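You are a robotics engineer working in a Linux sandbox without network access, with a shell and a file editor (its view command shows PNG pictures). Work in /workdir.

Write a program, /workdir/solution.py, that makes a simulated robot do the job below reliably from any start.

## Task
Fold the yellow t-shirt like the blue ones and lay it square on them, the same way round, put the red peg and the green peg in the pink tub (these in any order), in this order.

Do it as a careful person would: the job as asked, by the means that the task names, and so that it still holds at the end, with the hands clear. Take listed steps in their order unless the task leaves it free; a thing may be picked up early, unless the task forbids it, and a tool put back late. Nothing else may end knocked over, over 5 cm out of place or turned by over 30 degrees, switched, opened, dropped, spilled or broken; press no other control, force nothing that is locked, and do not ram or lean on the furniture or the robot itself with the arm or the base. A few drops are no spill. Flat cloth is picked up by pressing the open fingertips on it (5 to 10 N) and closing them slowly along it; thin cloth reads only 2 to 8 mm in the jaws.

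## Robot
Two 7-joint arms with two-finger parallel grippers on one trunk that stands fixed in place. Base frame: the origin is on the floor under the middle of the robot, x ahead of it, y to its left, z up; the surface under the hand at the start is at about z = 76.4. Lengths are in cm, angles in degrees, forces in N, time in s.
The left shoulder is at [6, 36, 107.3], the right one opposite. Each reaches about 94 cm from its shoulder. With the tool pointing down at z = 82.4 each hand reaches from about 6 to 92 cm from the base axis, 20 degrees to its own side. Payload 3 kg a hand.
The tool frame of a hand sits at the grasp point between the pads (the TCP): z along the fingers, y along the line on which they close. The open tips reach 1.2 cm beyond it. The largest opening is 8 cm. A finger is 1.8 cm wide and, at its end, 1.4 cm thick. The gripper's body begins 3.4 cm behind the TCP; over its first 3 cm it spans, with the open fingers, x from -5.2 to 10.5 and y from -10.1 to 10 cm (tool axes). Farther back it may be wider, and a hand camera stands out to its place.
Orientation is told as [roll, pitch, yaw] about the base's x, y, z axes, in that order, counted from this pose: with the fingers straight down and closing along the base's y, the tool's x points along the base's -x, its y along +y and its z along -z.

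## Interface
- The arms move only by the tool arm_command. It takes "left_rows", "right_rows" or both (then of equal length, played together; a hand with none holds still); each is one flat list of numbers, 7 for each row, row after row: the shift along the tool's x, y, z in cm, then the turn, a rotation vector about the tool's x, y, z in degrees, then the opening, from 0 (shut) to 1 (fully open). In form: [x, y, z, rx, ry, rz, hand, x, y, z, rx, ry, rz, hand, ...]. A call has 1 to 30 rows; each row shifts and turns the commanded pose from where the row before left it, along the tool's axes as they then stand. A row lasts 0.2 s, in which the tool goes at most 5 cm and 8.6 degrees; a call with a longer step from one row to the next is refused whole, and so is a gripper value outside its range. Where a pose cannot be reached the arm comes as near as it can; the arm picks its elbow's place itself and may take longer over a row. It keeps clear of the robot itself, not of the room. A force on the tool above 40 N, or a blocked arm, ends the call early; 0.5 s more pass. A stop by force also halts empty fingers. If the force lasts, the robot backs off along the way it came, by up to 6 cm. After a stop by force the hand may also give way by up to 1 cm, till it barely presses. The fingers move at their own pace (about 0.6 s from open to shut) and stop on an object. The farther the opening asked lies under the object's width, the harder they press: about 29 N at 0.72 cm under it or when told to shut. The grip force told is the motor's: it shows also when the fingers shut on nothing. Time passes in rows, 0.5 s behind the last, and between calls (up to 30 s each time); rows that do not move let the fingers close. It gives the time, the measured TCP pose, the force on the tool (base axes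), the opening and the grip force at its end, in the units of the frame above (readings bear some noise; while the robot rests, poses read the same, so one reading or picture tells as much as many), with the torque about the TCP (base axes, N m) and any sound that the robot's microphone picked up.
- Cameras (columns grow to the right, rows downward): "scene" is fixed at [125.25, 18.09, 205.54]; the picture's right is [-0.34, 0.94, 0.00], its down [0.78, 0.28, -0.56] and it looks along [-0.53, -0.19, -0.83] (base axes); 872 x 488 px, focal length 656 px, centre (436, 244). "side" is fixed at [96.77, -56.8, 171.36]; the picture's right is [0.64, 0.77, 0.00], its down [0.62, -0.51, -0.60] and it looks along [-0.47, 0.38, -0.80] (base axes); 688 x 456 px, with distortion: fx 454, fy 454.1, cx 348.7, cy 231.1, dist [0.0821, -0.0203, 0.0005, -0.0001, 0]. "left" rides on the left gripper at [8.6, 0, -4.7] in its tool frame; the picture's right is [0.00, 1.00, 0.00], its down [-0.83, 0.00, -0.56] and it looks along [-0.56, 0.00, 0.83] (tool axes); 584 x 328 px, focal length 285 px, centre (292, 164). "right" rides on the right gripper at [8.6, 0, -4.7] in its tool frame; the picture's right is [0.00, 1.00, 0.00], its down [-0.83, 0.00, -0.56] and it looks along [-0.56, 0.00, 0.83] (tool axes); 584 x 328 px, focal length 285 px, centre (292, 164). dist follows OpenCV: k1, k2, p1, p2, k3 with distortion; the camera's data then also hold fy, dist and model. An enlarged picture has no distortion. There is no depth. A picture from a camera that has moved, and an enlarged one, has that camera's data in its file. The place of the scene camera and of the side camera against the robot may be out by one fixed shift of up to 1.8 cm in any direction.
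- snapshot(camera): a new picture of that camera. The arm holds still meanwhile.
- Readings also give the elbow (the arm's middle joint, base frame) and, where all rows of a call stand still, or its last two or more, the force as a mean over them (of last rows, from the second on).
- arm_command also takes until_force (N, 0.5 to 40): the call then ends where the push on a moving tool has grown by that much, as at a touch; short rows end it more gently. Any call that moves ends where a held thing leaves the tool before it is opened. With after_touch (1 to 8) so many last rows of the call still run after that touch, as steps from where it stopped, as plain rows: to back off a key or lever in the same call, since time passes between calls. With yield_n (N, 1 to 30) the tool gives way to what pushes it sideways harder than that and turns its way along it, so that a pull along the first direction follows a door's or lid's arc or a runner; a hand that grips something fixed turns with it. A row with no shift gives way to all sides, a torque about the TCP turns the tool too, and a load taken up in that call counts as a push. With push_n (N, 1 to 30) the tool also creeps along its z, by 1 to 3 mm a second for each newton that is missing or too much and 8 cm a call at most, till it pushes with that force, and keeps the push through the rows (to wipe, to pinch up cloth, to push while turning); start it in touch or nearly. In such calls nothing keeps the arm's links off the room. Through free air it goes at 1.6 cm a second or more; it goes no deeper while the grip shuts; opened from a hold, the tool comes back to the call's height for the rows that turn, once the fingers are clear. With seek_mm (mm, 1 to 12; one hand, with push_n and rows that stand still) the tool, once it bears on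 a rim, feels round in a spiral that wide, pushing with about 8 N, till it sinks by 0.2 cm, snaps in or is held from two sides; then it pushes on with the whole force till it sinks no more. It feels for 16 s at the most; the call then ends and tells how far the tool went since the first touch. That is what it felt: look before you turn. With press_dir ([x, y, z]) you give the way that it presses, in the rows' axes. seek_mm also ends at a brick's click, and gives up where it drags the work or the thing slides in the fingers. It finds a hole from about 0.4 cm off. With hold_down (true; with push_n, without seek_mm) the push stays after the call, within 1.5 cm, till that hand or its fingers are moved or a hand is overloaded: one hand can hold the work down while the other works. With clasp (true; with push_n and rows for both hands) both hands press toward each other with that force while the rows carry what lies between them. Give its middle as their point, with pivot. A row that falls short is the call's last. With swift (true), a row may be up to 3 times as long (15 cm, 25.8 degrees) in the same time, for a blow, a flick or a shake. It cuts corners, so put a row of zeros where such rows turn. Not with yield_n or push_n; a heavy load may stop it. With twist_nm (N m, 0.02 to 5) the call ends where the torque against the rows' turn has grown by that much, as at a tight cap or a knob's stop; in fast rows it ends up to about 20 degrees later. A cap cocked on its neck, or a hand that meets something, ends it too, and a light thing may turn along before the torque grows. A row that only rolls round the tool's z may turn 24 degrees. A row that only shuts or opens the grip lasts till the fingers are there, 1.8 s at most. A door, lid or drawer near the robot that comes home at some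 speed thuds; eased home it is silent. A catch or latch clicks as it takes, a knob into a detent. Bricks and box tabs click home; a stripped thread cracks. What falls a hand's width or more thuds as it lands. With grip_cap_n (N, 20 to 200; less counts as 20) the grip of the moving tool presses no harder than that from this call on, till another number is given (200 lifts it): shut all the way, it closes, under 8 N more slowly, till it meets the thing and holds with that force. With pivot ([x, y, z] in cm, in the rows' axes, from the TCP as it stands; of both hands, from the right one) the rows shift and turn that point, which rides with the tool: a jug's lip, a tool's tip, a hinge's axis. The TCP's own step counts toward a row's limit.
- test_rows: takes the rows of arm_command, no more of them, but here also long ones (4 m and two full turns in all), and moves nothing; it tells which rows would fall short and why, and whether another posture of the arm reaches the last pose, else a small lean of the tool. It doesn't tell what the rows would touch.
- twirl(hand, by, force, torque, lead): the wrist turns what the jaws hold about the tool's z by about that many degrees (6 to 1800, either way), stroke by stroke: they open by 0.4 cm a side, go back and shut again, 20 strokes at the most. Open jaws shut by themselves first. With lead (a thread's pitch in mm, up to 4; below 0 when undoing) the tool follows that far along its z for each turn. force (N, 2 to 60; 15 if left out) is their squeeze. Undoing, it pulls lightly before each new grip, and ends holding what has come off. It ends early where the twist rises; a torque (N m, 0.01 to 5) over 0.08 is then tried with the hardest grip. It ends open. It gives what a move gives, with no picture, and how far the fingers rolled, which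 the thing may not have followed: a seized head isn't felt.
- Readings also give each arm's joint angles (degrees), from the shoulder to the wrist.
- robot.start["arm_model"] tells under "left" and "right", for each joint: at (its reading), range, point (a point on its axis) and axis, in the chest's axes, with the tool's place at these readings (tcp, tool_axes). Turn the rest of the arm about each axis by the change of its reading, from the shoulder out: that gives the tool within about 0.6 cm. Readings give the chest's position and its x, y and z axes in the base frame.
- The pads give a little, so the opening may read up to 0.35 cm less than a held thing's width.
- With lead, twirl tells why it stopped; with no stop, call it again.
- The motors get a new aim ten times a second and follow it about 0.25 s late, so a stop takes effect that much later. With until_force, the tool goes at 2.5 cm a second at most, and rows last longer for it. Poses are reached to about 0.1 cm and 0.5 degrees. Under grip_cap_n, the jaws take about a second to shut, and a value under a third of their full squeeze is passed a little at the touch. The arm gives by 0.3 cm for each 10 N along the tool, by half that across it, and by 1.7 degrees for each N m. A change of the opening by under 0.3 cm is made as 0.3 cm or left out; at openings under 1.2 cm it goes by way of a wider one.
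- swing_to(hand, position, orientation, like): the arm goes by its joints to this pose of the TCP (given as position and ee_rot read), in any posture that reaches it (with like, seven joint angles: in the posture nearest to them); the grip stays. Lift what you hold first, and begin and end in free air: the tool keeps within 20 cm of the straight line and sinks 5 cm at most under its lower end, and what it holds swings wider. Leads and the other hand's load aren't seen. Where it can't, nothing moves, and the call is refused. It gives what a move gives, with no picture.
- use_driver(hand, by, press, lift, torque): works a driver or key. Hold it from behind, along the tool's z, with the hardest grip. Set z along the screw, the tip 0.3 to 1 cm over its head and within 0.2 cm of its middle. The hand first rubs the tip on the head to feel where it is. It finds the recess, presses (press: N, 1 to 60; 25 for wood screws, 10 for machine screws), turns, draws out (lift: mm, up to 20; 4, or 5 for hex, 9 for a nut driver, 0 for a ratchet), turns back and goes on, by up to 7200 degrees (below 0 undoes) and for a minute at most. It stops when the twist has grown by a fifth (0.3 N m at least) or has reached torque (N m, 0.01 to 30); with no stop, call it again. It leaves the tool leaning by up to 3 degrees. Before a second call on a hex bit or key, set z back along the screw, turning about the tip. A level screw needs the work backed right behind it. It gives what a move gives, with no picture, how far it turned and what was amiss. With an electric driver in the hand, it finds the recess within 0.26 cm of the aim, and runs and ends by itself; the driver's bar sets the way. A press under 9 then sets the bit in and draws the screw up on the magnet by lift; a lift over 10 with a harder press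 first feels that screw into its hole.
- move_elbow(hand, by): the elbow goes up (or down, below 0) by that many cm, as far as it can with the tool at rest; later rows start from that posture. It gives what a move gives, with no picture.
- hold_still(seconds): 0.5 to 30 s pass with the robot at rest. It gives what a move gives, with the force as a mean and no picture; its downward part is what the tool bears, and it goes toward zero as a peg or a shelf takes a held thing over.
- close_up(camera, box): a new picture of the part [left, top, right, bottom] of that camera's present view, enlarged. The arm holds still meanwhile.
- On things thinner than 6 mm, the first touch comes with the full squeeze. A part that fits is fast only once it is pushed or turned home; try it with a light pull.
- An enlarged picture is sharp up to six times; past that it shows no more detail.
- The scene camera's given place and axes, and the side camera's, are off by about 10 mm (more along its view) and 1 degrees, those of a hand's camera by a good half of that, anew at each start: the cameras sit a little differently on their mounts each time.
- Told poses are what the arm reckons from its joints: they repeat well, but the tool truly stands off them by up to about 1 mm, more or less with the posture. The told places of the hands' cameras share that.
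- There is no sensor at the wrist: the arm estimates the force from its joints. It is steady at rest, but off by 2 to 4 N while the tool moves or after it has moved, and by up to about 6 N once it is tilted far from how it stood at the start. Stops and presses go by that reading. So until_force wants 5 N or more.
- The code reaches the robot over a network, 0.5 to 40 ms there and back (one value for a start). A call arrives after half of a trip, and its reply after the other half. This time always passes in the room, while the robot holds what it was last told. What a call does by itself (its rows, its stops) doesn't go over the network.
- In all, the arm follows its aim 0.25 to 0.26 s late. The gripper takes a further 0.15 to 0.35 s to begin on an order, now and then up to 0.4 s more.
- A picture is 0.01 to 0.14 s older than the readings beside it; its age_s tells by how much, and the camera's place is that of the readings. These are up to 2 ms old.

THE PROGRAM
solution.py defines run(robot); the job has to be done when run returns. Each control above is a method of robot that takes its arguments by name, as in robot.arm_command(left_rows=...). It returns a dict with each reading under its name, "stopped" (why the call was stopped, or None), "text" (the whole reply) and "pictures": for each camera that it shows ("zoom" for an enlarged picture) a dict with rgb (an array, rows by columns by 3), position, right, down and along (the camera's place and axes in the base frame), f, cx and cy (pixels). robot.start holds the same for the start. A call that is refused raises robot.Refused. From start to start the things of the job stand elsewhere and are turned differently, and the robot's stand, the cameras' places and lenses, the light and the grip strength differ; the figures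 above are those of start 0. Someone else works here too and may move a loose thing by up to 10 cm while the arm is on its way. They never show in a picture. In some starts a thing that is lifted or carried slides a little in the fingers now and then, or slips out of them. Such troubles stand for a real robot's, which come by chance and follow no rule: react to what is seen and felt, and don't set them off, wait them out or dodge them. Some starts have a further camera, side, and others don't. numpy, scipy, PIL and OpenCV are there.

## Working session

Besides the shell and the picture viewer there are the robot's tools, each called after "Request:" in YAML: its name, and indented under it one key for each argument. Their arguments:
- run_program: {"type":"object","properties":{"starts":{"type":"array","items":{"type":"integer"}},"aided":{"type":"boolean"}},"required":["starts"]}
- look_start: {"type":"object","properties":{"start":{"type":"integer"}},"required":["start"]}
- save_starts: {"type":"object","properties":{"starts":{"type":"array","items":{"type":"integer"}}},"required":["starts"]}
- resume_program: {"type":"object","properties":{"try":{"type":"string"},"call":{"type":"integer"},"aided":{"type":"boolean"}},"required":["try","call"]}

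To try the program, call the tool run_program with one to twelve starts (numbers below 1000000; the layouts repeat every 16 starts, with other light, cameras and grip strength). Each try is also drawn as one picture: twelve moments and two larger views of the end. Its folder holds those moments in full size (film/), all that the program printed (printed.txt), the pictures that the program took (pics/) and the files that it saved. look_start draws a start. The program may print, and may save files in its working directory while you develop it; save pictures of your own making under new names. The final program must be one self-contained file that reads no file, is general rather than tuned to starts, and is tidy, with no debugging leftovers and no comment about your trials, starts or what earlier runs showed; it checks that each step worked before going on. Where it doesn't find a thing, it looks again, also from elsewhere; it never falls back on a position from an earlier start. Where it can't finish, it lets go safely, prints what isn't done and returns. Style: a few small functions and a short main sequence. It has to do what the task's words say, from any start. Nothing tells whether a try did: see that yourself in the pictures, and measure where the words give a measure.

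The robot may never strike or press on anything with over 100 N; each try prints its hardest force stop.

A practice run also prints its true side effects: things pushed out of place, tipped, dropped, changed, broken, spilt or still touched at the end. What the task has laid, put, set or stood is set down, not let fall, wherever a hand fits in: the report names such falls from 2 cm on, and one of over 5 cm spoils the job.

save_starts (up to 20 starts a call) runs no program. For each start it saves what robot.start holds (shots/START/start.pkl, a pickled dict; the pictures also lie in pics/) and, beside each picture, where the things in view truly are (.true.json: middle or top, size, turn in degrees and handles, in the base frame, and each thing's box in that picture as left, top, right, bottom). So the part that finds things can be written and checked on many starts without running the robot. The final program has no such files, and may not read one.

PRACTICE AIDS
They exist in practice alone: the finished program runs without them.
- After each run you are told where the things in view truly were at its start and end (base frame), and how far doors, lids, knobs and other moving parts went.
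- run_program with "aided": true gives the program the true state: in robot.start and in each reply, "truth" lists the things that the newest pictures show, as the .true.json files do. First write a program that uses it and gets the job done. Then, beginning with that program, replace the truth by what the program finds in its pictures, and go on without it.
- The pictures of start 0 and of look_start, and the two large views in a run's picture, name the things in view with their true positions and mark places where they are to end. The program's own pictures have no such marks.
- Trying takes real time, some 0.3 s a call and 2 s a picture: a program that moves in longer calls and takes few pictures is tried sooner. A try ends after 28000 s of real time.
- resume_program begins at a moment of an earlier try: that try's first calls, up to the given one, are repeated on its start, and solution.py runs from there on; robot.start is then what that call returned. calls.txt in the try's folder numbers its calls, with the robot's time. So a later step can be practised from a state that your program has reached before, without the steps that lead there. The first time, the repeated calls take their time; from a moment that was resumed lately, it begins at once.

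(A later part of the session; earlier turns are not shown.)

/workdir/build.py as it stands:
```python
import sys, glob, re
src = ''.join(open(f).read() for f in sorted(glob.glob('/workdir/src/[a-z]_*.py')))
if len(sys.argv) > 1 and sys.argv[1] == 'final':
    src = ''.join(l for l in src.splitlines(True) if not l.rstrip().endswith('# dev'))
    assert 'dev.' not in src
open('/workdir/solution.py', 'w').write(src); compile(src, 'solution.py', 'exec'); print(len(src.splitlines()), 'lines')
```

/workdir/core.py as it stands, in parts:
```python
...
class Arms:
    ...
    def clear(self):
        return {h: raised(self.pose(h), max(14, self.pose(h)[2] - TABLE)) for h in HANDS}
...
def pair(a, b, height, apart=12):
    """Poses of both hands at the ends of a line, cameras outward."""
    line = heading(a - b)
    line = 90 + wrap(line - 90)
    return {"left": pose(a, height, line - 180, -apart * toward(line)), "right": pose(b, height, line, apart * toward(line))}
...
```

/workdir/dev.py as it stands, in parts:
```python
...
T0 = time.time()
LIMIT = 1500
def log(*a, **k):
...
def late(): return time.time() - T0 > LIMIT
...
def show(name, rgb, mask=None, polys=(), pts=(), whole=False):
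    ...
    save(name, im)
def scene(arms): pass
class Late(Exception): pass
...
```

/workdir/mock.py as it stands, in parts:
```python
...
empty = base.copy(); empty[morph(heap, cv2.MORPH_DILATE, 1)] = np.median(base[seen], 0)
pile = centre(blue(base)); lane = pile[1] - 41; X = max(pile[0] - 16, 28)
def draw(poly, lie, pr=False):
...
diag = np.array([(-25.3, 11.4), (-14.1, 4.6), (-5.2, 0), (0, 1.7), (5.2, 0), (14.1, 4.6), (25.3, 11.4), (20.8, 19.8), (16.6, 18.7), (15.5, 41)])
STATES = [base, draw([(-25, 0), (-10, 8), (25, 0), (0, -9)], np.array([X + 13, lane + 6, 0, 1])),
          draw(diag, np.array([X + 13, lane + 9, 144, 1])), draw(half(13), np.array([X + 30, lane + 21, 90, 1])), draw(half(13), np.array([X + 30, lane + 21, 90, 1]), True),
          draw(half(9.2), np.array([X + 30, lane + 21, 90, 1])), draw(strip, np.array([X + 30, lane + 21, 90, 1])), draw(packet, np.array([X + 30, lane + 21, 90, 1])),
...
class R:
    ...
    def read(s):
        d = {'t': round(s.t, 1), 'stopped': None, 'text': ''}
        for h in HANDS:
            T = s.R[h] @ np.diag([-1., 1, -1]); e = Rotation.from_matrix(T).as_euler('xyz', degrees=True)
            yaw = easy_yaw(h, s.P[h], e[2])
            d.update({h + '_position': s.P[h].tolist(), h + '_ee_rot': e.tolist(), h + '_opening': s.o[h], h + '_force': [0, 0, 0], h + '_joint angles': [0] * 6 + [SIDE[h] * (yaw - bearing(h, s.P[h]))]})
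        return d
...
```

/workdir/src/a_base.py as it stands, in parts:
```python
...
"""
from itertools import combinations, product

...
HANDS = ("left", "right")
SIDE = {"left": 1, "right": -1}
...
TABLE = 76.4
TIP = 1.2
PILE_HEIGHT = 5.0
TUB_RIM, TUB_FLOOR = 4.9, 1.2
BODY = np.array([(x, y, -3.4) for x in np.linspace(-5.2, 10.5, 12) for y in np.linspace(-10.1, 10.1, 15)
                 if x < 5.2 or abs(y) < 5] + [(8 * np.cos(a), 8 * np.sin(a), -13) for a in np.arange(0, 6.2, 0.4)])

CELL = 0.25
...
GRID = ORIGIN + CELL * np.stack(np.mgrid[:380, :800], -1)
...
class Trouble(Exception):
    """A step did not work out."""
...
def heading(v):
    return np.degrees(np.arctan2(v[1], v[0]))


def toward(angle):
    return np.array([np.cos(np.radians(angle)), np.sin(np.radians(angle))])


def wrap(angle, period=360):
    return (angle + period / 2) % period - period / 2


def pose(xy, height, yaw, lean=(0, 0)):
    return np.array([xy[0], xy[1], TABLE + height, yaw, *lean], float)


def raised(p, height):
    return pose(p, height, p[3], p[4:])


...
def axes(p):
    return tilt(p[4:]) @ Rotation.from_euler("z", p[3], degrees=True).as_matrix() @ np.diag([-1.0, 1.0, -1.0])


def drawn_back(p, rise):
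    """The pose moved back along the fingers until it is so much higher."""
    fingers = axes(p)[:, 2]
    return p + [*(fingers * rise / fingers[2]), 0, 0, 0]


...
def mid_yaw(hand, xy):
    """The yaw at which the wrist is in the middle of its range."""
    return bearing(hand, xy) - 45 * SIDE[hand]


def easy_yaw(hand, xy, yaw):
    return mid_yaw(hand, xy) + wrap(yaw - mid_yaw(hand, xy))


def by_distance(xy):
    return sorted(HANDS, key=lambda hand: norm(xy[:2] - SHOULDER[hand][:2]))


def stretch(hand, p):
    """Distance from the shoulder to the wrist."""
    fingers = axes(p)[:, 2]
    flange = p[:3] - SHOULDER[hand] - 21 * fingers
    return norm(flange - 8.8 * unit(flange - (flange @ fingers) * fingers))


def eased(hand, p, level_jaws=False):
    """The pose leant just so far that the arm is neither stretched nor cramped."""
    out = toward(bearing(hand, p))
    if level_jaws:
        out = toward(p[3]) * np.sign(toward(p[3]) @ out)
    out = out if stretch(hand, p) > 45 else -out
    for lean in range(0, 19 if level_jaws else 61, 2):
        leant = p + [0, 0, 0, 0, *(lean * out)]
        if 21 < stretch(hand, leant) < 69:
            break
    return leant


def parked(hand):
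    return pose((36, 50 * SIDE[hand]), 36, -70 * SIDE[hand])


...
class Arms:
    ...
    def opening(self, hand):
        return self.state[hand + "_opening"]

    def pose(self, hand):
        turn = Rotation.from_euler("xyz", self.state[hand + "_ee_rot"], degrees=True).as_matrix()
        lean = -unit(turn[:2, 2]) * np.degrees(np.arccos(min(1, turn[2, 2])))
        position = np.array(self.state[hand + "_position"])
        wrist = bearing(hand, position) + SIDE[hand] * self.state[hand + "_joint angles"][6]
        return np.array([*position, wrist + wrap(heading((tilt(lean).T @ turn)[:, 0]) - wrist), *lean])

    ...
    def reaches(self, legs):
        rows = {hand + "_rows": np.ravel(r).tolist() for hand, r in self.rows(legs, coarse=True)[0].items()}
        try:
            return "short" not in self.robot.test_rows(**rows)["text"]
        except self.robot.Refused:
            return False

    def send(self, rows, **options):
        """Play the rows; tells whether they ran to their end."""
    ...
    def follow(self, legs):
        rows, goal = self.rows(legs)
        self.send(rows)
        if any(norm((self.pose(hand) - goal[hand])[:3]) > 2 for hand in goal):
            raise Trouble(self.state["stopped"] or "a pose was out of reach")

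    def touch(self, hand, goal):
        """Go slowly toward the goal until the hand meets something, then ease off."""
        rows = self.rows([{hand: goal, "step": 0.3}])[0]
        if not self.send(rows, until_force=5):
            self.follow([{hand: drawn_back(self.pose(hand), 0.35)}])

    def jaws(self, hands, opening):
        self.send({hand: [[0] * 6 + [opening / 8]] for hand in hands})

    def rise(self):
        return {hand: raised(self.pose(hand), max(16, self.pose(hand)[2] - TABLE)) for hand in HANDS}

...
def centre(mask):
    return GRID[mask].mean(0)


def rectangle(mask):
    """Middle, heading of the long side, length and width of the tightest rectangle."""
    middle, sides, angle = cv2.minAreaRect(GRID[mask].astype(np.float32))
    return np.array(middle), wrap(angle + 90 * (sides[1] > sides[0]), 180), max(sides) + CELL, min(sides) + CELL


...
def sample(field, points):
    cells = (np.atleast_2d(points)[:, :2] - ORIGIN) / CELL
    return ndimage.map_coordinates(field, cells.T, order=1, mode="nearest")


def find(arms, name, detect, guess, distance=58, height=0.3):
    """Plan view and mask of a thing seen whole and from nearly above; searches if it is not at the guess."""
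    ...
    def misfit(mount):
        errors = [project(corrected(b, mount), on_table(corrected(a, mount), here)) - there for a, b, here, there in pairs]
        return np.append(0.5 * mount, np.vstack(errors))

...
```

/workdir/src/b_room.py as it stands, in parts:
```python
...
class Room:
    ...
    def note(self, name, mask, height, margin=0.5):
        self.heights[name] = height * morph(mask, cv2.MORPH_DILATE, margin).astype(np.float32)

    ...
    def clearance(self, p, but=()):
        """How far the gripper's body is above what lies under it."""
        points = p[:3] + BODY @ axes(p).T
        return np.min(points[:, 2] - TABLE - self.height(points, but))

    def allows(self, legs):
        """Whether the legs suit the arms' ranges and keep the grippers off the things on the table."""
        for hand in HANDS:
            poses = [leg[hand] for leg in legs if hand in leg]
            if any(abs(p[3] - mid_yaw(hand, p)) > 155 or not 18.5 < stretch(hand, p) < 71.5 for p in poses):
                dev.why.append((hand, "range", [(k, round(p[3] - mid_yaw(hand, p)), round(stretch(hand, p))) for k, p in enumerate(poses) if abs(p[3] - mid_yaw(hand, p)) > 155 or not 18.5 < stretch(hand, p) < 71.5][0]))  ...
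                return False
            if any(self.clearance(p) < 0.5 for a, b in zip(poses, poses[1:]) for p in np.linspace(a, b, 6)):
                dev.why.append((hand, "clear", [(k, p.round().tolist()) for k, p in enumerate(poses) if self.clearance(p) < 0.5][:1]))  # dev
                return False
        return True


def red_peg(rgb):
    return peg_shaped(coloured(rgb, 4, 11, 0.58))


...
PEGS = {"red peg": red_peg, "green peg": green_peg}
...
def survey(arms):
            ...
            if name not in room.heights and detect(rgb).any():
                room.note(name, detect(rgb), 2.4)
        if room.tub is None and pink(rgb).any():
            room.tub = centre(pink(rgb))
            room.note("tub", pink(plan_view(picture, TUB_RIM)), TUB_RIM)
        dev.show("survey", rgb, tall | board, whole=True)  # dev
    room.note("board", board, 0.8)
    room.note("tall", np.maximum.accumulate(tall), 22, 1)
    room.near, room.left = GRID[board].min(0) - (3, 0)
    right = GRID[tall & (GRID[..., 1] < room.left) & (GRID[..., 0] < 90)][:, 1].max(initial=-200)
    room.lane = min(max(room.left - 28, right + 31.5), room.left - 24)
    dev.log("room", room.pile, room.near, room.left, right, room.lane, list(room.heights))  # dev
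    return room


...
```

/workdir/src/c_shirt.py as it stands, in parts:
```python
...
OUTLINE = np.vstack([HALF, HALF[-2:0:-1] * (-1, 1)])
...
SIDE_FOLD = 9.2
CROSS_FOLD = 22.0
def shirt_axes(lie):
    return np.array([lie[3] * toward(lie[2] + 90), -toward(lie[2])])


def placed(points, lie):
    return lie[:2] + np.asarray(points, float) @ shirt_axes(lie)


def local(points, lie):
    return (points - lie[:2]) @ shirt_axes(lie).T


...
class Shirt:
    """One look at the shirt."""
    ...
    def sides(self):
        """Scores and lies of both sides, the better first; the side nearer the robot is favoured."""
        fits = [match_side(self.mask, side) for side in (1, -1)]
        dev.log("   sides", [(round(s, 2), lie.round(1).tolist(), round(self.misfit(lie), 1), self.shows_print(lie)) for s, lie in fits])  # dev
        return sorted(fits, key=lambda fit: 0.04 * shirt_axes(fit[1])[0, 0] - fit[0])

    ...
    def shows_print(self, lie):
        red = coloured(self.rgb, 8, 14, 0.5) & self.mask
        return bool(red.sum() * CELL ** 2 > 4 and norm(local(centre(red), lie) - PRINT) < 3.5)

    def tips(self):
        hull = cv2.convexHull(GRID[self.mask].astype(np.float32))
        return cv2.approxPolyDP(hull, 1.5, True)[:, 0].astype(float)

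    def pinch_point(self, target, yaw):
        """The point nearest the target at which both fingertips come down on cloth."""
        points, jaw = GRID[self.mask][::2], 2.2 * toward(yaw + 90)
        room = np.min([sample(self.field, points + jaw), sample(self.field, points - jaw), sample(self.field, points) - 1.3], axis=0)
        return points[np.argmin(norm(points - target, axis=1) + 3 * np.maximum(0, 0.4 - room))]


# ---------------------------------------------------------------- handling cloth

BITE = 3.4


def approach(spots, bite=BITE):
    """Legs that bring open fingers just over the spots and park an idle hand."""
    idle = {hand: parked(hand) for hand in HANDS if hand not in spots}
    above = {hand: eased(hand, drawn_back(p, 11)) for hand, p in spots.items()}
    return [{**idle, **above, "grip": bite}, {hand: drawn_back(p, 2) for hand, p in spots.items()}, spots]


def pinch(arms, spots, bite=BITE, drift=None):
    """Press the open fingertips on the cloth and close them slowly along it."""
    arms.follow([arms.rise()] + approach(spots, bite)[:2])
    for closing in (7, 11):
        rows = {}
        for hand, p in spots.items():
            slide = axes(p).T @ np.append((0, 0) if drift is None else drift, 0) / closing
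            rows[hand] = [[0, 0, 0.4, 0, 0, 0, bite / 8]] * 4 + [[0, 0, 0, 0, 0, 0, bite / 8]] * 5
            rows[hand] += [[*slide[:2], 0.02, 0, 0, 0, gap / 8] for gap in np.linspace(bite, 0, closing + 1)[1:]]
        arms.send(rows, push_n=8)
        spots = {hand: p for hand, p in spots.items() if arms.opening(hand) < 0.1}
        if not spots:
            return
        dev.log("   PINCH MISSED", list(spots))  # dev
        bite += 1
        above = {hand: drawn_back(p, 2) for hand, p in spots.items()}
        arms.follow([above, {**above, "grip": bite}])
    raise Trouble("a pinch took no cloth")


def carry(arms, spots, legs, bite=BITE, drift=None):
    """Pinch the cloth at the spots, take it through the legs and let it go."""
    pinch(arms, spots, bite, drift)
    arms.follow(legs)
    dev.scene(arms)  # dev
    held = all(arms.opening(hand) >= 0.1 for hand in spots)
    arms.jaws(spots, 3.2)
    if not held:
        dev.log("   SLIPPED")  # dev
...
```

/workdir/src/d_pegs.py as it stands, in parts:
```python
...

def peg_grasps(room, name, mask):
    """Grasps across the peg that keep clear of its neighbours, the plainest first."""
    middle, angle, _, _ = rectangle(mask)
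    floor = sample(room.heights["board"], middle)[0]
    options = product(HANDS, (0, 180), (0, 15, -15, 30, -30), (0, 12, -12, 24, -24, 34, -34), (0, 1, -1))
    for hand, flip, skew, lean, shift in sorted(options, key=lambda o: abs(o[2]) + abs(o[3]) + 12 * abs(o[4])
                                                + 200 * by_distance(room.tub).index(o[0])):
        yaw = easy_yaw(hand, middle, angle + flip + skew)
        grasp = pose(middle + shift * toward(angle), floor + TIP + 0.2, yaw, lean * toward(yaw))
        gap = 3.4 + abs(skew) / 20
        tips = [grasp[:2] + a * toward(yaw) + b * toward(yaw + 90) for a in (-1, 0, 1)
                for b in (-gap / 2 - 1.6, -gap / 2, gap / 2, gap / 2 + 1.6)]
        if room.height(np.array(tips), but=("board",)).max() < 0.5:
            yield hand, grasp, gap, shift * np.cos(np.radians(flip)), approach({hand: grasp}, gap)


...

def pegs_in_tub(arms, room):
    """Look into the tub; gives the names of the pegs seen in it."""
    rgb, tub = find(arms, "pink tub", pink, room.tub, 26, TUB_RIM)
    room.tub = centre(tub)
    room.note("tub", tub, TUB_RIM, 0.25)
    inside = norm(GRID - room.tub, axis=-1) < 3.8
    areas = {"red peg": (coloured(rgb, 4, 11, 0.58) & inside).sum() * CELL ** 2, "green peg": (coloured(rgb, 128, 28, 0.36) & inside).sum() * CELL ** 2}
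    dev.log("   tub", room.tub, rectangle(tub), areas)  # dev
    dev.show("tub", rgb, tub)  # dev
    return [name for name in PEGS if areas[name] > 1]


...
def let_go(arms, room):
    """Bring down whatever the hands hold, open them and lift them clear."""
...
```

```bash
cd /workdir/src && python3 - <<'E'
s=open('a_base.py').read()
s=s.replace('from itertools import combinations, product','from itertools import combinations, islice, product')
s=s.replace('''    """The pose leant just so far that the arm is neither stretched nor cramped."""
''','''    """The pose turned and leant just so far that the arm is neither twisted, stretched nor cramped."""
    twist = p[3] - mid_yaw(hand, p)
    p = p - [0, 0, 0, np.sign(twist) * np.clip(abs(twist) - 150, 0, 30), 0, 0]
''')
s=s.replace('''(8 * np.cos(a), 8 * np.sin(a), -13)''','''(7 * np.cos(a), 7 * np.sin(a), -13)''')
open('a_base.py','w').write(s)

s=open('b_room.py').read()
a=s.index('    def allows'); b=s.index('def red_peg')
s=s[:a]+'''    def bare(self, xy, radius):
        return self.height([xy + radius * toward(angle) for angle in range(0, 360, 20)]).max() < 0.1

    def allows(self, hand, path):
        """Whether the path suits the arm's range and keeps the gripper off the things on the table."""
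        bad = [(k, round(p[3] - mid_yaw(hand, p)), round(stretch(hand, p)), round(self.clearance(p), 1), p[:2].round().tolist()) for k, p in enumerate(path) if abs(p[3] - mid_yaw(hand, p)) > 155 or not 18.5 < stretch(hand, p) < 71.5 or self.clearance(p) < 0.5]; dev.why += [(hand[0], *bad[0])] if bad else []  # dev
        return (all(abs(p[3] - mid_yaw(hand, p)) < 155 and 18.5 < stretch(hand, p) < 71.5 for p in path)
                and all(self.clearance(p) > 0.5 for a, b in zip(path, path[1:]) for p in np.linspace(a, b, 6)))


'''+s[b:]
a=s.index('    room.near, room.left = GRID'); 
s=s[:a]+'''    room.near = GRID[board][:, 0].min() - 3
    room.left = GRID[board][:, 1].min()
    right = GRID[tall & (GRID[..., 1] < room.left) & (GRID[..., 0] < 90)][:, 1].max(initial=-200)
    room.lane = min(max(room.left - np.clip(27 + room.left / 5, 24.5, 28), right + 31.5), room.left - 24.5)
    dev.log("room", room.pile, room.near, room.left, right, room.lane, list(room.heights))  # dev
    return room


def route(hand, spot, onward=()):
    """A path down to the spot from above, and on through further poses."""
    return [eased(hand, drawn_back(spot, 11)), drawn_back(spot, 2), spot] + [eased(hand, p) for p in onward]


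def legs_of(paths):
    return [dict(zip(paths, poses)) for poses in zip(*paths.values())]


def choose(arms, room, options):
    """For each hand the first of its optional paths that is clear and in reach, or None; idle hands park."""
    fitting = [list(islice((path for path in paths if room.allows(hand, path)), 4)) for hand, paths in options.items()]
    for ranks in sorted(product(*(range(len(paths)) for paths in fitting)), key=sum):
        paths = {hand: fits[rank] for hand, fits, rank in zip(options, fitting, ranks)}
        first, *others = legs_of(paths)
        if arms.reaches([arms.rise(), {**{hand: parked(hand) for hand in HANDS}, **first}, *others]):
            dev.log("   plan", ranks, [(h[0], p[2].round().tolist(), p[-1].round().tolist()) for h, p in paths.items()]); dev.why.clear()  # dev
            return paths
    dev.log("   no plan", list(map(len, fitting)), [list(dict.fromkeys(str(w) for w in dev.why if w[0] == h[0]))[:3] for h, f in zip(options, fitting) if not f]); dev.why.clear()  # dev
    return None


def approach(arms, paths, gap):
    """Bring the open fingers to just over the spots of the paths."""
    above, over = legs_of(paths)[:2]
    arms.follow([arms.rise(), {**{hand: parked(hand) for hand in HANDS}, **above, "grip": gap}, over])
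'''
open('b_room.py','w').write(s)

s=open('c_shirt.py').read()
a=s.index('# ---------------------------------------------------------------- handling cloth')
s=s[:a]+'''# ---------------------------------------------------------------- handling cloth

def pinch(arms, spots, bite, drift):
    """Press the open fingertips on the cloth and close them slowly along it, drifting aside meanwhile."""
    for closing in (7, 11):
        rows = {}
        for hand, p in spots.items():
            slide = axes(p).T @ np.append(drift, 0) / closing
            rows[hand] = [[0, 0, 0.4, 0, 0, 0, bite / 8]] * 4 + [[0, 0, 0, 0, 0, 0, bite / 8]] * 5
            rows[hand] += [[*slide[:2], 0.02, 0, 0, 0, gap / 8] for gap in np.linspace(bite, 0, closing + 1)[1:]]
        arms.send(rows, push_n=8)
        spots = {hand: p for hand, p in spots.items() if arms.opening(hand) < 0.1}
        if not spots:
            return
        dev.log("   PINCH MISSED", list(spots))  # dev
        bite += 1
        over = {hand: drawn_back(p, 2) for hand, p in spots.items()}
        arms.follow([over, {**over, "grip": bite}])
    raise Trouble("a pinch took no cloth")


def move_cloth(arms, room, choices, steps, bite=3.4, drift=(0, 0)):
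    """Pinch the cloth, carry it along the first workable choice of paths and let go; gives those paths, or None."""
    paths = next(filter(None, (choose(arms, room, options) for options in choices)), None)
    if paths:
        approach(arms, paths, bite)
        spots, *onward = legs_of(paths)[2:]
        pinch(arms, spots, bite, drift)
        arms.follow([{**leg, "step": step} for leg, step in zip(onward, steps)])
        dev.scene(arms)  # dev
        arms.jaws(paths, 3.2)
    return paths


def trail(arms, room, shirt, tip):
    """Lift the shirt by one tip until it hangs free and lay it out across the lane."""
    end = np.array([max(room.near + 13, 39), room.left - 10])
    heap = np.clip(900 / (shirt.mask.sum() * CELL ** 2) - 1, 0, 1.5)

    def paths(hand):
        for turn, end_yaw in product((0, 180, 45, -45, 90, -90), (90, -90)):
            yaw = easy_yaw(hand, tip, heading(shirt.centre - tip) + turn)
            point = shirt.pinch_point(tip, yaw)
            spot = eased(hand, pose(point, room.height(point)[0] + heap + 1.5, yaw), True)
            yield route(hand, spot, [raised(spot, 30), pose(end - (0, 53), 53, end_yaw), pose(end, 3.5, end_yaw)])

    if not move_cloth(arms, room, ({hand: paths(hand)} for hand in ("right", "left")), (4.8, 4.8, 4.8)):
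        raise Trouble("the t-shirt is out of reach")


def lay_out(arms, room, points, span, hang, skews=(0, 25, -25, 50, -50)):
    """Hold the shirt taut by two points and lay it down moving away from the robot; tells whether it could."""
    points = dict(zip(HANDS, sorted(points, key=lambda point: -point[1])))
    held = heading(points["left"] - points["right"])

    def paths(hand, line, end):
        for skew, flip, apart in product(skews, (0, 180), (0, -8, 10)):
            yaw = easy_yaw(hand, points[hand], held + 180 * (hand == "left") + flip + skew)
            lean = apart * (flip / 90 - 1) * -toward(yaw)
            spot = eased(hand, pose(points[hand], 1.5, yaw, lean), True)
            yaw += line - held - skew
            lean = -SIDE[hand] * apart * toward(line)
            yield route(hand, spot, [raised(spot, 14)] + [
                pose(end - back * toward(line - 90), height, yaw, lean)
                for back, height in ((hang - 6, hang + 4), (hang + 6, hang + 4), (5, 4), (0, 2.6))])

    def choices():
        for line, shift in product((90, 102, 114), (0, -2.5, -5)):
            middle = np.array([min(max(room.near, 26) + hang + 3, 81), room.lane + shift])
            ends = {hand: middle + SIDE[hand] * span / 2 * toward(line) for hand in HANDS}
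            if room.bare(ends["left"], 4.5):
                yield {hand: paths(hand, line, end) for hand, end in ends.items()}

    done = move_cloth(arms, room, choices(), (4.8, 4.8, 1.8, 4, 2.5))
    if done:
        room.held = [path[-1][:2] for path in done.values()]
    return bool(done)


def hold_tips(arms, room, shirt):
    """Spread the shirt by the two tips farthest apart, other than those it was last held by."""
    for a, b in sorted(combinations(shirt.tips(), 2), key=lambda pair: -norm(pair[0] - pair[1]))[:6]:
        if norm(a - b) > 38 and not all(any(norm(tip - old) < 9 for old in room.held) for tip in (a, b)):
            points = [shirt.pinch_point(tip, heading(a - b)) for tip in (a, b)]
            dev.show("tips", shirt.rgb, shirt.mask, pts=points)  # dev
            if lay_out(arms, room, points, norm(points[0] - points[1]) + 1, 30):
                return True
    return False


def hold_side(arms, room, shirt, lie):
    """Spread the shirt by a shoulder and the hem corner of the same side."""
    corner = min(shirt.tips(), key=lambda tip: norm(local(tip, lie) - (18, 44)))
    for shoulder in ((13, 6.5), (9, 4.5), (5.5, 2.8)):
        points = [shirt.pinch_point(target, lie[2]) for target in (placed(shoulder, lie), corner)]
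        dev.show("side", shirt.rgb, shirt.mask, [placed(OUTLINE, lie)], points)  # dev
        if lay_out(arms, room, points, max(norm(points[0] - points[1]), 30) + 0.5, 39):
            return True
    return False


def lane_middle(room):
    return np.array([max(room.near, 26) + 21, room.lane])


def spread(arms, room, guess):
    """Work the shirt until it lies face up with its near side flat; gives that look and lie."""
    for _ in range(12):
        if dev.late(): break  # dev
        shirt, guess = Shirt(arms, guess), lane_middle(room)
        if abs(shirt.centre[1] - room.lane) > 22:
            tip = min(shirt.tips(), key=lambda tip: abs(tip[1] - room.lane))
        else:
            score, lie = shirt.sides()[0]
            if score > 0.6 and shirt.misfit(lie) < 1.5 and shirt.shows_print(lie) and shirt_axes(lie)[0, 0] < 0:
                return shirt, lie
            if score > 0.72 and hold_side(arms, room, shirt, lie) or hold_tips(arms, room, shirt):
                continue
            tip = min(shirt.tips(), key=lambda tip: tip[1])
        dev.show("trail", shirt.rgb, shirt.mask, pts=[tip])  # dev
        trail(arms, room, shirt, tip)
        room.held = []
    raise Trouble("the t-shirt would not lie flat")


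# ---------------------------------------------------------------- folding

def fold_first_side(arms, room, shirt, lie):
    """Hold the shirt on the fold line and lay it down on its face, so that the side drops onto its back."""
    points = placed([(SIDE_FOLD, 4.6), (SIDE_FOLD, 38.5)], lie)
    dev.show("first", shirt.rgb, shirt.mask, [placed(OUTLINE, lie)], points)  # dev
    if not lay_out(arms, room, points, norm(points[0] - points[1]) + 0.3, 35, skews=(0,)):
        raise Trouble("the first fold is out of reach")


def swing(hand, point, way, reach, bite, rise):
    """Paths that pinch the cloth at the point and swing it over a fold line so far off along the way."""
    for roll, turn, apart in product((18, 0), (-90, 90), (0, -8, 10)):
        yaw = easy_yaw(hand, point, heading(way) - turn * SIDE[hand] * -1)
        lean = apart * toward(yaw)
        radius = reach - bite / 2
        yield route(hand, eased(hand, pose(point, 1.5, yaw, lean), True), [
            pose(point + way * (bite / 2 + radius * (1 - np.cos(np.pi * share))),
                 1.5 + 0.8 * radius * np.sin(np.pi * share) + rise * share, yaw, lean - roll * share * way)
            for share in np.linspace(0, 1, 8)[1:]])


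def fold_second_side(arms, room):
    """Swing the near sleeve and hem corner over onto the back; gives the shirt's lie."""
    shirt = Shirt(arms, lane_middle(room))
    _, lie = min(shirt.sides(), key=lambda fit: shirt_axes(fit[1])[0, 0] - 3 * fit[0])
    cloth = local(GRID[shirt.mask], lie)
    far = np.array([cloth[abs(cloth[:, 1] - down) < 2, 0].min(initial=0) for down in range(6, 39, 4)])
    dev.log("   far edge", far, "misfit", shirt.misfit(lie))  # dev
    dev.show("second", shirt.rgb, shirt.mask, [placed(OUTLINE, lie)])  # dev
    if shirt.misfit(lie) > 2.5 or shirt.shows_print(lie) or abs(far + SIDE_FOLD).max() > 3:
        raise Trouble("the first fold came out crooked")
    line, way, bite = np.clip(np.median(far) + 2 * SIDE_FOLD, 8, 10), -shirt_axes(lie)[0], 3.0
    points = [shirt.pinch_point(placed(target, lie), lie[2]) for target in ((23.5, 13.5), (15.5, 40))]
    options = {}
    for hand, point in zip(HANDS, sorted(points, key=lambda point: -point[1])):
        across, down = local(point, lie)
        options[hand] = swing(hand, point, way, across - line + 0.8 * (down > 30), bite, 1.1)
    if not move_cloth(arms, room, [options], [2.5] * 7, bite, way * bite / 2):
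        raise Trouble("the second fold is out of reach")
    return lie


def fold_in_half(arms, room, lie):
    """Swing the hem up onto the shoulders; gives the place of the result and the heading of its collar."""
    shirt = Shirt(arms, placed((0, 20), lie))
    middle, angle, length, width = rectangle(shirt.mask)
    dev.log("   strip", middle, angle, length, width, shirt.mask.sum() * CELL ** 2 / length / width)  # dev
    dev.show("strip", shirt.rgb, shirt.mask)  # dev
    if abs(length - 41) > 5 or abs(width - 2 * SIDE_FOLD) > 6:
        raise Trouble("the second fold came out crooked")
    way, bite = toward(lie[2] + wrap(angle - lie[2], 180)), 3.0
    point = shirt.pinch_point(middle - way * length / 2, heading(way) + 90)
    reach = (middle - point) @ way + length / 2 - CROSS_FOLD
    choices = ({hand: swing(hand, point, way, reach, bite, 2.1)} for hand in by_distance(middle))
    if not move_cloth(arms, room, choices, [3] * 7, bite, way * bite / 2):
        raise Trouble("the last fold is out of reach")
    return middle + way * 10, heading(way)


def stack(arms, room, guess, collar):
    """Take the folded shirt by its fold and lay it on the pile, turning it face up on the way."""
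    _, pile = find(arms, "blue pile", blue, room.pile, 45, PILE_HEIGHT)
    target, facing, pile_length, pile_width = rectangle(pile)
    facing = wrap(facing, 90)
    shirt = Shirt(arms, guess)
    middle, angle, length, width = rectangle(shirt.mask)
    dev.log("   packet", middle, angle, length, width, shirt.mask.sum() * CELL ** 2 / length / width, "pile", target, facing, pile_length, pile_width)  # dev
    dev.show("packet", shirt.rgb, shirt.mask)  # dev
    if abs(wrap(angle - collar, 180)) > 45:
        length, width = width, length
    collar += wrap(angle - collar, 90)
    if abs(length - CROSS_FOLD) > 6 or abs(width - 2 * SIDE_FOLD) > 6:
        raise Trouble("the last fold came out crooked")
    point, ahead = middle - (length / 2 - 2.5) * toward(collar), toward(facing)
    end, top = target - (length / 2 - 1.5) * ahead, PILE_HEIGHT + length

    def paths(hand):
        for turn, lean in product((1, -1), (18, 8, 0)):
            yaw = easy_yaw(hand, end, facing - 90 * turn * SIDE[hand])
            spot = eased(hand, pose(point, 2.2, yaw - wrap(facing - collar + 180)), True)
            yield route(hand, spot, [
                raised(spot, top), pose(end + (length + 1) * ahead, top + 3, yaw), pose(end + length * ahead, top, yaw),
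                pose(end + 3 * ahead, PILE_HEIGHT + 4, yaw, lean * ahead), pose(end, PILE_HEIGHT + 2.8, yaw, lean * ahead)])

    if not move_cloth(arms, room, ({hand: paths(hand)} for hand in by_distance(target)), (3.5, 3.5, 0.6, 2.5, 1.5), 3.6):
        raise Trouble("the pile is out of reach")
    rgb, mask = find(arms, "yellow t-shirt", yellow, target, 45, PILE_HEIGHT + 1)
    dev.log("   stacked", rectangle(mask), "pile", rectangle(pile))  # dev
    dev.show("stacked", rgb, mask)  # dev
    room.note("pile", pile | mask, PILE_HEIGHT + 3)


def fold_shirt(arms, room):
    room.held, guess = [], lane_middle(room) - (0, 35)
    for attempt in range(3):
        try:
            fold_first_side(arms, room, *spread(arms, room, guess))
            lie = fold_second_side(arms, room)
            return stack(arms, room, *fold_in_half(arms, room, lie))
        except Trouble as trouble:
            dev.log("TROUBLE", trouble)  # dev
            let_go(arms, room)
            guess = lane_middle(room)
            if dev.late(): break  # dev
    dev.log("SHIRT NOT DONE")  # dev
'''
s=s.replace("heading(way) - turn * SIDE[hand] * -1","heading(way) + turn * SIDE[hand]")
s=s.replace("lean = apart * (flip / 90 - 1) * -toward(yaw)","lean = apart * (1 - flip / 90) * toward(yaw)")
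open('c_shirt.py','w').write(s)

s=open('d_pegs.py').read()
a=s.index('def peg_grasps'); b=s.index('def pegs_in_tub')
s=s[:a]+'''PEG_GAP = 4.0


def peg_grasps(room, hand, mask):
    """Paths to grasps across the peg whose fingers keep clear of its neighbours, the plainest first."""
    middle, angle, _, _ = rectangle(mask)
    floor = sample(room.heights["board"], middle)[0]
    options = product((0, 15, -15, 30, -30), (0, 12, -12, 24, -24, 34, -34), (0, 1, -1), (0, 180))
    for skew, lean, shift, flip in sorted(options, key=lambda o: abs(o[0]) + abs(o[1]) + 12 * abs(o[2])):
        yaw = easy_yaw(hand, middle, angle + flip + skew)
        grasp = pose(middle + shift * toward(angle), floor + TIP + 0.2, yaw, lean * toward(yaw))
        fingers = [grasp[:2] + along * toward(yaw) + side * (PEG_GAP / 2 + out) * toward(yaw + 90)
                   for along, out, side in product((-0.9, 0.9), (0, 1.4), (1, -1))]
        if room.height(fingers, but=("board",)).max() < 0.5:
            yield route(hand, grasp)


def take_peg(arms, room, name):
    """Pick the peg up; gives the hand, and the way from its fingers to the peg's middle along its yaw."""
    rgb, mask = find(arms, name, PEGS[name], room.places[name], 26, 1.8)
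    room.places[name] = centre(mask)
    room.heights.pop(name, None)
    dev.log("   peg", name, rectangle(mask)); dev.show("peg", rgb, mask)  # dev
    choices = (choose(arms, room, {hand: peg_grasps(room, hand, mask)}) for hand in by_distance(room.tub))
    paths = next(filter(None, choices), None)
    if not paths:
        raise Trouble(f"the {name} cannot be reached")
    (hand, (*_, grasp)), = paths.items()
    approach(arms, paths, PEG_GAP)
    arms.touch(hand, drawn_back(grasp, -1.2))
    arms.jaws([hand], 0)
    arms.follow([{hand: drawn_back(arms.pose(hand), 6), "step": 2.5}])
    if not 0.7 < arms.opening(hand) < 2.6:
        raise Trouble(f"the {name} is not in the fingers")
    return hand, (rectangle(mask)[0] - grasp[:2]) @ toward(grasp[3])


def set_in_tub(arms, room, hand, offset):
    """Lower the held peg into the tub until it touches, across a peg that already lies there."""
    def paths():
        for yaw in sorted(range(-180, 180, 10), key=lambda yaw: -abs(wrap(yaw - room.last_peg, 180))):
            low = eased(hand, pose(room.tub - offset * toward(yaw), TUB_FLOOR + TIP + 0.2, easy_yaw(hand, room.tub, yaw)), True)
            yield [eased(hand, raised(arms.pose(hand), 12)), eased(hand, drawn_back(low, 9.5)), drawn_back(low, 4.5), low]

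    chosen = choose(arms, room, {hand: paths()})
    if not chosen:
        raise Trouble("the tub cannot be reached")
    *way, low = chosen[hand]
    arms.follow([{hand: p} for p in way])
    arms.touch(hand, drawn_back(low, -0.4))
    if arms.pose(hand)[2] > TABLE + TUB_RIM + 0.6:
        raise Trouble("the peg met the tub's rim")
    arms.jaws([hand], arms.opening(hand) + 1)
    arms.follow([{hand: drawn_back(arms.pose(hand), 7), "step": 2.5}])
    room.last_peg = low[3]


'''+s[b:]
open('d_pegs.py','w').write(s)
E
cd /workdir; sed -i 's/lane = pile\[1\] - 41; X = max(pile\[0\] - 16, 28)/lane = pile[1] - (41 if pile[1] > 15 else 38); X = max(pile[0] - 16, 26)/; s/np.array(\[X + 13, lane + 6, 0, 1\])/np.array([X + 13, lane - 1, 0, 1])/; s/np.array(\[X + 13, lane + 9, 144, 1\])/np.array([X + 10, lane + 12, 144, 1])/; s/X + 30/X + 28.5/g' mock.py; python3 build.py; for k in 3 7 12 5; do python3 mock.py $k; grep -E 'room|plan|TROUBLE|\[d' /tmp/mock/log.txt | head -26| cut -c1-330; done
```

```text
924 lines
Trouble a peg would not go into the tub
   [d01_survey]
   [d02_survey]
room [50.2 30.5] 36.25 17.25 -38.5 -7.25 ['pile', 'red peg', 'green peg', 'tub', 'board', 'tall']
   [d03_trail]
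   plan (0,) [('r', [42.0, -48.0, 79.0, -66.0, 0.0, 0.0], [49.0, 7.0, 80.0, 90.0, 0.0, 0.0])]
   [d04_tips]
   plan (0, 0) [('l', [47.0, 13.0, 78.0, -91.0, 0.0, 8.0], [69.0, 10.0, 79.0, -90.0, 0.0, 8.0]), ('r', [46.0, -30.0, 78.0, -91.0, 0.0, 0.0], [69.0, -34.0, 79.0, -90.0, 0.0, 0.0])]
   [d05_side]
   plan (0, 0) [('l', [42.0, -12.0, 78.0, -38.0, 0.0, -0.0], [78.0, 9.0, 79.0, -90.0, 0.0, 0.0]), ('r', [66.0, -30.0, 78.0, 142.0, 0.0, 0.0], [78.0, -23.0, 79.0, 90.0, 0.0, 0.0])]
   [d06_side]
   plan (0, 0) [('l', [50.0, 5.0, 78.0, -90.0, -0.0, -0.0], [78.0, 9.0, 79.0, -90.0, 0.0, 0.0]), ('r', [50.0, -28.0, 78.0, 90.0, 0.0, 0.0], [78.0, -24.0, 79.0, 90.0, 0.0, 0.0])]
   [d07_first]
   plan (0, 0) [('l', [54.0, 7.0, 78.0, -90.0, -0.0, -0.0], [74.0, 10.0, 79.0, -90.0, 0.0, 0.0]), ('r', [53.0, -27.0, 78.0, 90.0, 0.0, 0.0], [74.0, -24.0, 79.0, 90.0, 0.0, 0.0])]
   [d08_second]
   plan (0, 0) [('l', [41.0, -1.0, 78.0, -90.0, 0.0, 0.0], [64.0, -1.0, 79.0, -90.0, -18.0, 0.0]), ('r', [50.0, -28.0, 78.0, 90.0, 0.0, 0.0], [56.0, -28.0, 79.0, 90.0, -18.0, 0.0])]
   [d09_strip]
   plan (0,) [('r', [62.0, -27.0, 78.0, 180.0, 0.0, 0.0], [62.0, 4.0, 80.0, 180.0, -0.0, -18.0])]
   [d10_packet]
   plan (0,) [('l', [62.0, -8.0, 79.0, -180.0, 0.0, 0.0], [41.0, 31.0, 84.0, -90.0, 16.0, 0.0])]
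   [d11_stacked]
   [d12_tub]
   [d13_peg]
   plan (0,) [('l', [70.0, 26.0, 79.0, -180.0, -0.0, -0.0], [70.0, 26.0, 79.0, -180.0, -0.0, -0.0])]
   plan (0,) [('l', [73.0, 37.0, 84.0, -70.0, 0.0, 0.0], [73.0, 37.0, 79.0, -70.0, 0.0, 0.0])]
   [d14_tub]
   [d15_peg]
Trouble a peg would not go into the tub
   [d01_cut]
   [d02_survey]
   [d03_survey]
room [37.8  2.3] 23.25 -12.5 -69.25 -37.0 ['pile', 'red peg', 'tub', 'board', 'tall']
   [d04_trail]
   plan (0,) [('r', [37.0, -77.0, 79.0, -82.0, 0.0, 0.0], [39.0, -22.0, 80.0, 90.0, 0.0, 0.0])]
   [d05_tips]
   no plan [0, 4] [["('l', 2, 10, 51, np.float64(-0.4), [39.0, -13.0])", "('l', 2, 10, 54, np.float64(0.4), [39.0, -13.0])", "('l', 1, 10, 48, np.float64(-0.3), [39.0, -13.0])"]]
   no plan [0, 4] [["('l', 2, 10, 51, np.float64(-0.4), [39.0, -13.0])", "('l', 2, 10, 54, np.float64(0.4), [39.0, -13.0])", "('l', 1, 10, 48, np.float64(-0.3), [39.0, -13.0])"]]
   no plan [0, 4] [["('l', 2, 10, 51, np.float64(-0.4), [39.0, -13.0])", "('l', 2, 10, 54, np.float64(0.4), [39.0, -13.0])", "('l', 1, 10, 48, np.float64(-0.3), [39.0, -13.0])"]]
   no plan [0, 4] [["('l', 2, 10, 51, np.float64(-0.4), [39.0, -13.0])", "('l', 2, 10, 54, np.float64(0.4), [39.0, -13.0])", "('l', 1, 10, 48, np.float64(-0.3), [39.0, -13.0])"]]
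   no plan [0, 0] [["('l', 2, 10, 51, np.float64(-0.4), [39.0, -13.0])", "('l', 2, 10, 54, np.float64(0.4), [39.0, -13.0])", "('l', 1, 10, 48, np.float64(-0.3), [39.0, -13.0])"], ["('r', 6, 95, 56, np.float64(-14.6), [63.0, -64.0])", "('r', 6, 95, 53, np.float64(-13.6), [63.0, -64.0])", "('r', 6, 95, 58, np.float64(-16.5), [63.0
   [d06_trail]
   plan (0,) [('r', [38.0, -56.0, 79.0, 89.0, 0.0, 0.0], [39.0, -22.0, 80.0, 90.0, 0.0, 0.0])]
   [d07_side]
   plan (0, 0) [('l', [34.0, -38.0, 78.0, -37.0, 6.0, -5.0], [68.0, -21.0, 79.0, -90.0, 19.0, -18.0]), ('r', [58.0, -56.0, 78.0, 143.0, 0.0, 0.0], [68.0, -53.0, 79.0, 90.0, 0.0, 0.0])]
   [d08_side]
   plan (0, 0) [('l', [42.0, -21.0, 78.0, -90.0, -0.0, -0.0], [68.0, -20.0, 79.0, -90.0, 16.0, -15.0]), ('r', [42.0, -54.0, 78.0, 90.0, 0.0, 0.0], [68.0, -54.0, 79.0, 90.0, 0.0, 0.0])]
   [d09_first]
   plan (0, 0) [('l', [45.0, -20.0, 78.0, -90.0, -0.0, -0.0], [64.0, -20.0, 79.0, -90.0, 7.0, -7.0]), ('r', [45.0, -53.0, 78.0, 90.0, 0.0, 0.0], [64.0, -54.0, 79.0, 90.0, 0.0, 0.0])]
   [d10_second]
   plan (0, 0) [('l', [33.0, -28.0, 78.0, -90.0, -0.0, -0.0], [56.0, -28.0, 79.0, -90.0, -3.0, -19.0]), ('r', [42.0, -54.0, 78.0, 90.0, 0.0, 0.0], [49.0, -54.0, 79.0, 90.0, -18.0, 0.0])]
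   [d11_strip]
   plan (0,) [('r', [55.0, -53.0, 78.0, 176.0, -0.0, 0.0], [55.0, -22.0, 80.0, 180.0, 0.0, -18.0])]
   [d12_packet]
   no plan [0] [["('l', 1, -79, 73, np.float64(5.8), [54.0, -34.0])", "('l', 0, -197, 69, np.float64(10.7), [51.0, -36.0])"]]
Trouble a peg would not go into the tub
   [d01_survey]
   [d02_survey]
room [60.1 27.9] 46.25 17.0 -44.5 -11.0 ['pile', 'red peg', 'green peg', 'tub', 'board', 'tall']
   [d03_trail]
   plan (0,) [('r', [51.0, -42.0, 79.0, -72.0, 0.0, 0.0], [59.0, 7.0, 80.0, 90.0, 0.0, 0.0])]
   [d04_tips]
   plan (0, 0) [('l', [58.0, 9.0, 78.0, -91.0, -0.0, -0.0], [79.0, 11.0, 79.0, -90.0, 2.0, -1.0]), ('r', [57.0, -33.0, 78.0, 89.0, 0.0, 0.0], [79.0, -33.0, 79.0, 90.0, 0.0, 0.0])]
   [d05_side]
   plan (0, 0) [('l', [52.0, -14.0, 78.0, -37.0, 0.0, -0.0], [81.0, 5.0, 79.0, -90.0, 11.0, -5.0]), ('r', [77.0, -33.0, 78.0, 143.0, 0.0, 0.0], [81.0, -27.0, 79.0, 90.0, 0.0, 0.0])]
   [d06_side]
   plan (0, 0) [('l', [60.0, 2.0, 78.0, -90.0, 0.0, -0.0], [81.0, 6.0, 79.0, -90.0, 11.0, -5.0]), ('r', [60.0, -30.0, 78.0, 90.0, 0.0, 0.0], [81.0, -28.0, 79.0, 90.0, 0.0, 0.0])]
   [d07_first]
   plan (0, 0) [('l', [64.0, 4.0, 78.0, -90.0, 0.0, -0.0], [81.0, 6.0, 79.0, -90.0, 11.0, -4.0]), ('r', [64.0, -30.0, 78.0, 90.0, -0.0, 0.0], [81.0, -28.0, 79.0, 90.0, 0.0, 0.0])]
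   [d08_second]
   plan (0, 0) [('l', [52.0, -4.0, 78.0, -90.0, 0.0, -0.0], [75.0, -4.0, 79.0, -90.0, 1.0, -11.0]), ('r', [60.0, -30.0, 78.0, 90.0, -0.0, 0.0], [67.0, -30.0, 79.0, 90.0, -18.0, -0.0])]
   [d09_strip]
   plan (0,) [('r', [73.0, -30.0, 78.0, 180.0, 0.0, 0.0], [73.0, 1.0, 80.0, 180.0, 7.0, -14.0])]
   [d10_packet]
   plan (0,) [('l', [73.0, -11.0, 79.0, -180.0, 18.0, 0.0], [51.0, 28.0, 84.0, -87.0, 18.0, 1.0])]
   [d11_stacked]
   [d12_tub]
   [d13_peg]
   plan (0,) [('l', [82.0, 27.0, 79.0, 0.0, 0.0, 0.0], [82.0, 27.0, 79.0, 0.0, 0.0, 0.0])]
   plan (0,) [('l', [83.0, 37.0, 84.0, -70.0, 0.0, 0.0], [83.0, 37.0, 79.0, -70.0, 0.0, 0.0])]
   [d14_tub]
   [d15_peg]
Trouble a peg would not go into the tub
   [d01_cut]
   [d02_survey]
   [d03_survey]
room [40.2 41. ] 25.75 26.5 -33.5 -1.5 ['pile', 'red peg', 'tub', 'board', 'tall']
   [d04_trail]
   plan (0,) [('r', [38.0, -32.0, 79.0, -86.0, 0.0, 0.0], [39.0, 16.0, 80.0, 90.0, 0.0, 0.0])]
   [d05_tips]
   plan (0, 0) [('l', [39.0, 22.0, 78.0, -91.0, 0.0, 8.0], [59.0, 20.0, 79.0, -90.0, 0.0, 8.0]), ('r', [38.0, -20.0, 78.0, -78.0, 0.0, 0.0], [59.0, -23.0, 79.0, -90.0, 0.0, 0.0])]
   [d06_side]
   plan (0, 0) [('l', [34.0, -2.0, 78.0, -37.0, 0.0, 0.0], [68.0, 14.0, 79.0, -90.0, 0.0, 0.0]), ('r', [58.0, -20.0, 78.0, 143.0, 0.0, 0.0], [68.0, -17.0, 79.0, 90.0, 0.0, 0.0])]
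   [d07_side]
   plan (0, 0) [('l', [42.0, 15.0, 78.0, -90.0, 0.0, 0.0], [68.0, 15.0, 79.0, -90.0, 0.0, 0.0]), ('r', [42.0, -18.0, 78.0, 90.0, 0.0, 0.0], [68.0, -18.0, 79.0, 90.0, 0.0, 0.0])]
   [d08_first]
   plan (0, 0) [('l', [46.0, 17.0, 78.0, -90.0, 0.0, 0.0], [64.0, 16.0, 79.0, -90.0, 0.0, 0.0]), ('r', [45.0, -17.0, 78.0, 90.0, 0.0, 0.0], [64.0, -19.0, 79.0, 90.0, 0.0, 0.0])]
   [d09_second]
   plan (0, 0) [('l', [33.0, 8.0, 78.0, -90.0, 0.0, 0.0], [56.0, 8.0, 79.0, -90.0, -18.0, 0.0]), ('r', [42.0, -18.0, 78.0, 90.0, 0.0, 0.0], [48.0, -18.0, 79.0, 90.0, -18.0, 0.0])]
   [d10_strip]
   plan (0,) [('l', [54.0, -17.0, 78.0, 1.0, 0.0, 0.0], [54.0, 14.0, 80.0, 1.0, 0.0, -18.0])]
   [d11_packet]
   plan (0,) [('l', [54.0, 2.0, 79.0, -180.0, 0.0, 0.0], [31.0, 41.0, 84.0, -90.0, -11.0, -6.0])]
   [d12_stacked]
   [d13_tub]
   [d14_peg]
   plan (0,) [('l', [64.0, 33.0, 79.0, -90.0, 0.0, -0.0], [64.0, 33.0, 79.0, -90.0, 0.0, -0.0])]
   plan (0,) [('l', [62.0, 47.0, 84.0, -70.0, 0.0, 0.0], [62.0, 47.0, 79.0, -70.0, 0.0, 0.0])]
   [d15_tub]
```

```bash
cd /workdir; sed -i "s/^def scene(arms): pass/def scene(arms): arms.robot.snapshot(camera='scene')/; s/^LIMIT = 1500/LIMIT = 1800/" dev.py; sed -i 's/round(self.clearance(p), 1)/round(float(self.clearance(p)), 1)/' src/b_room.py; sed -i 's/round(self.misfit(lie), 1)/round(float(self.misfit(lie)), 1)/' src/c_shirt.py; python3 build.py
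```

```text
924 lines
```

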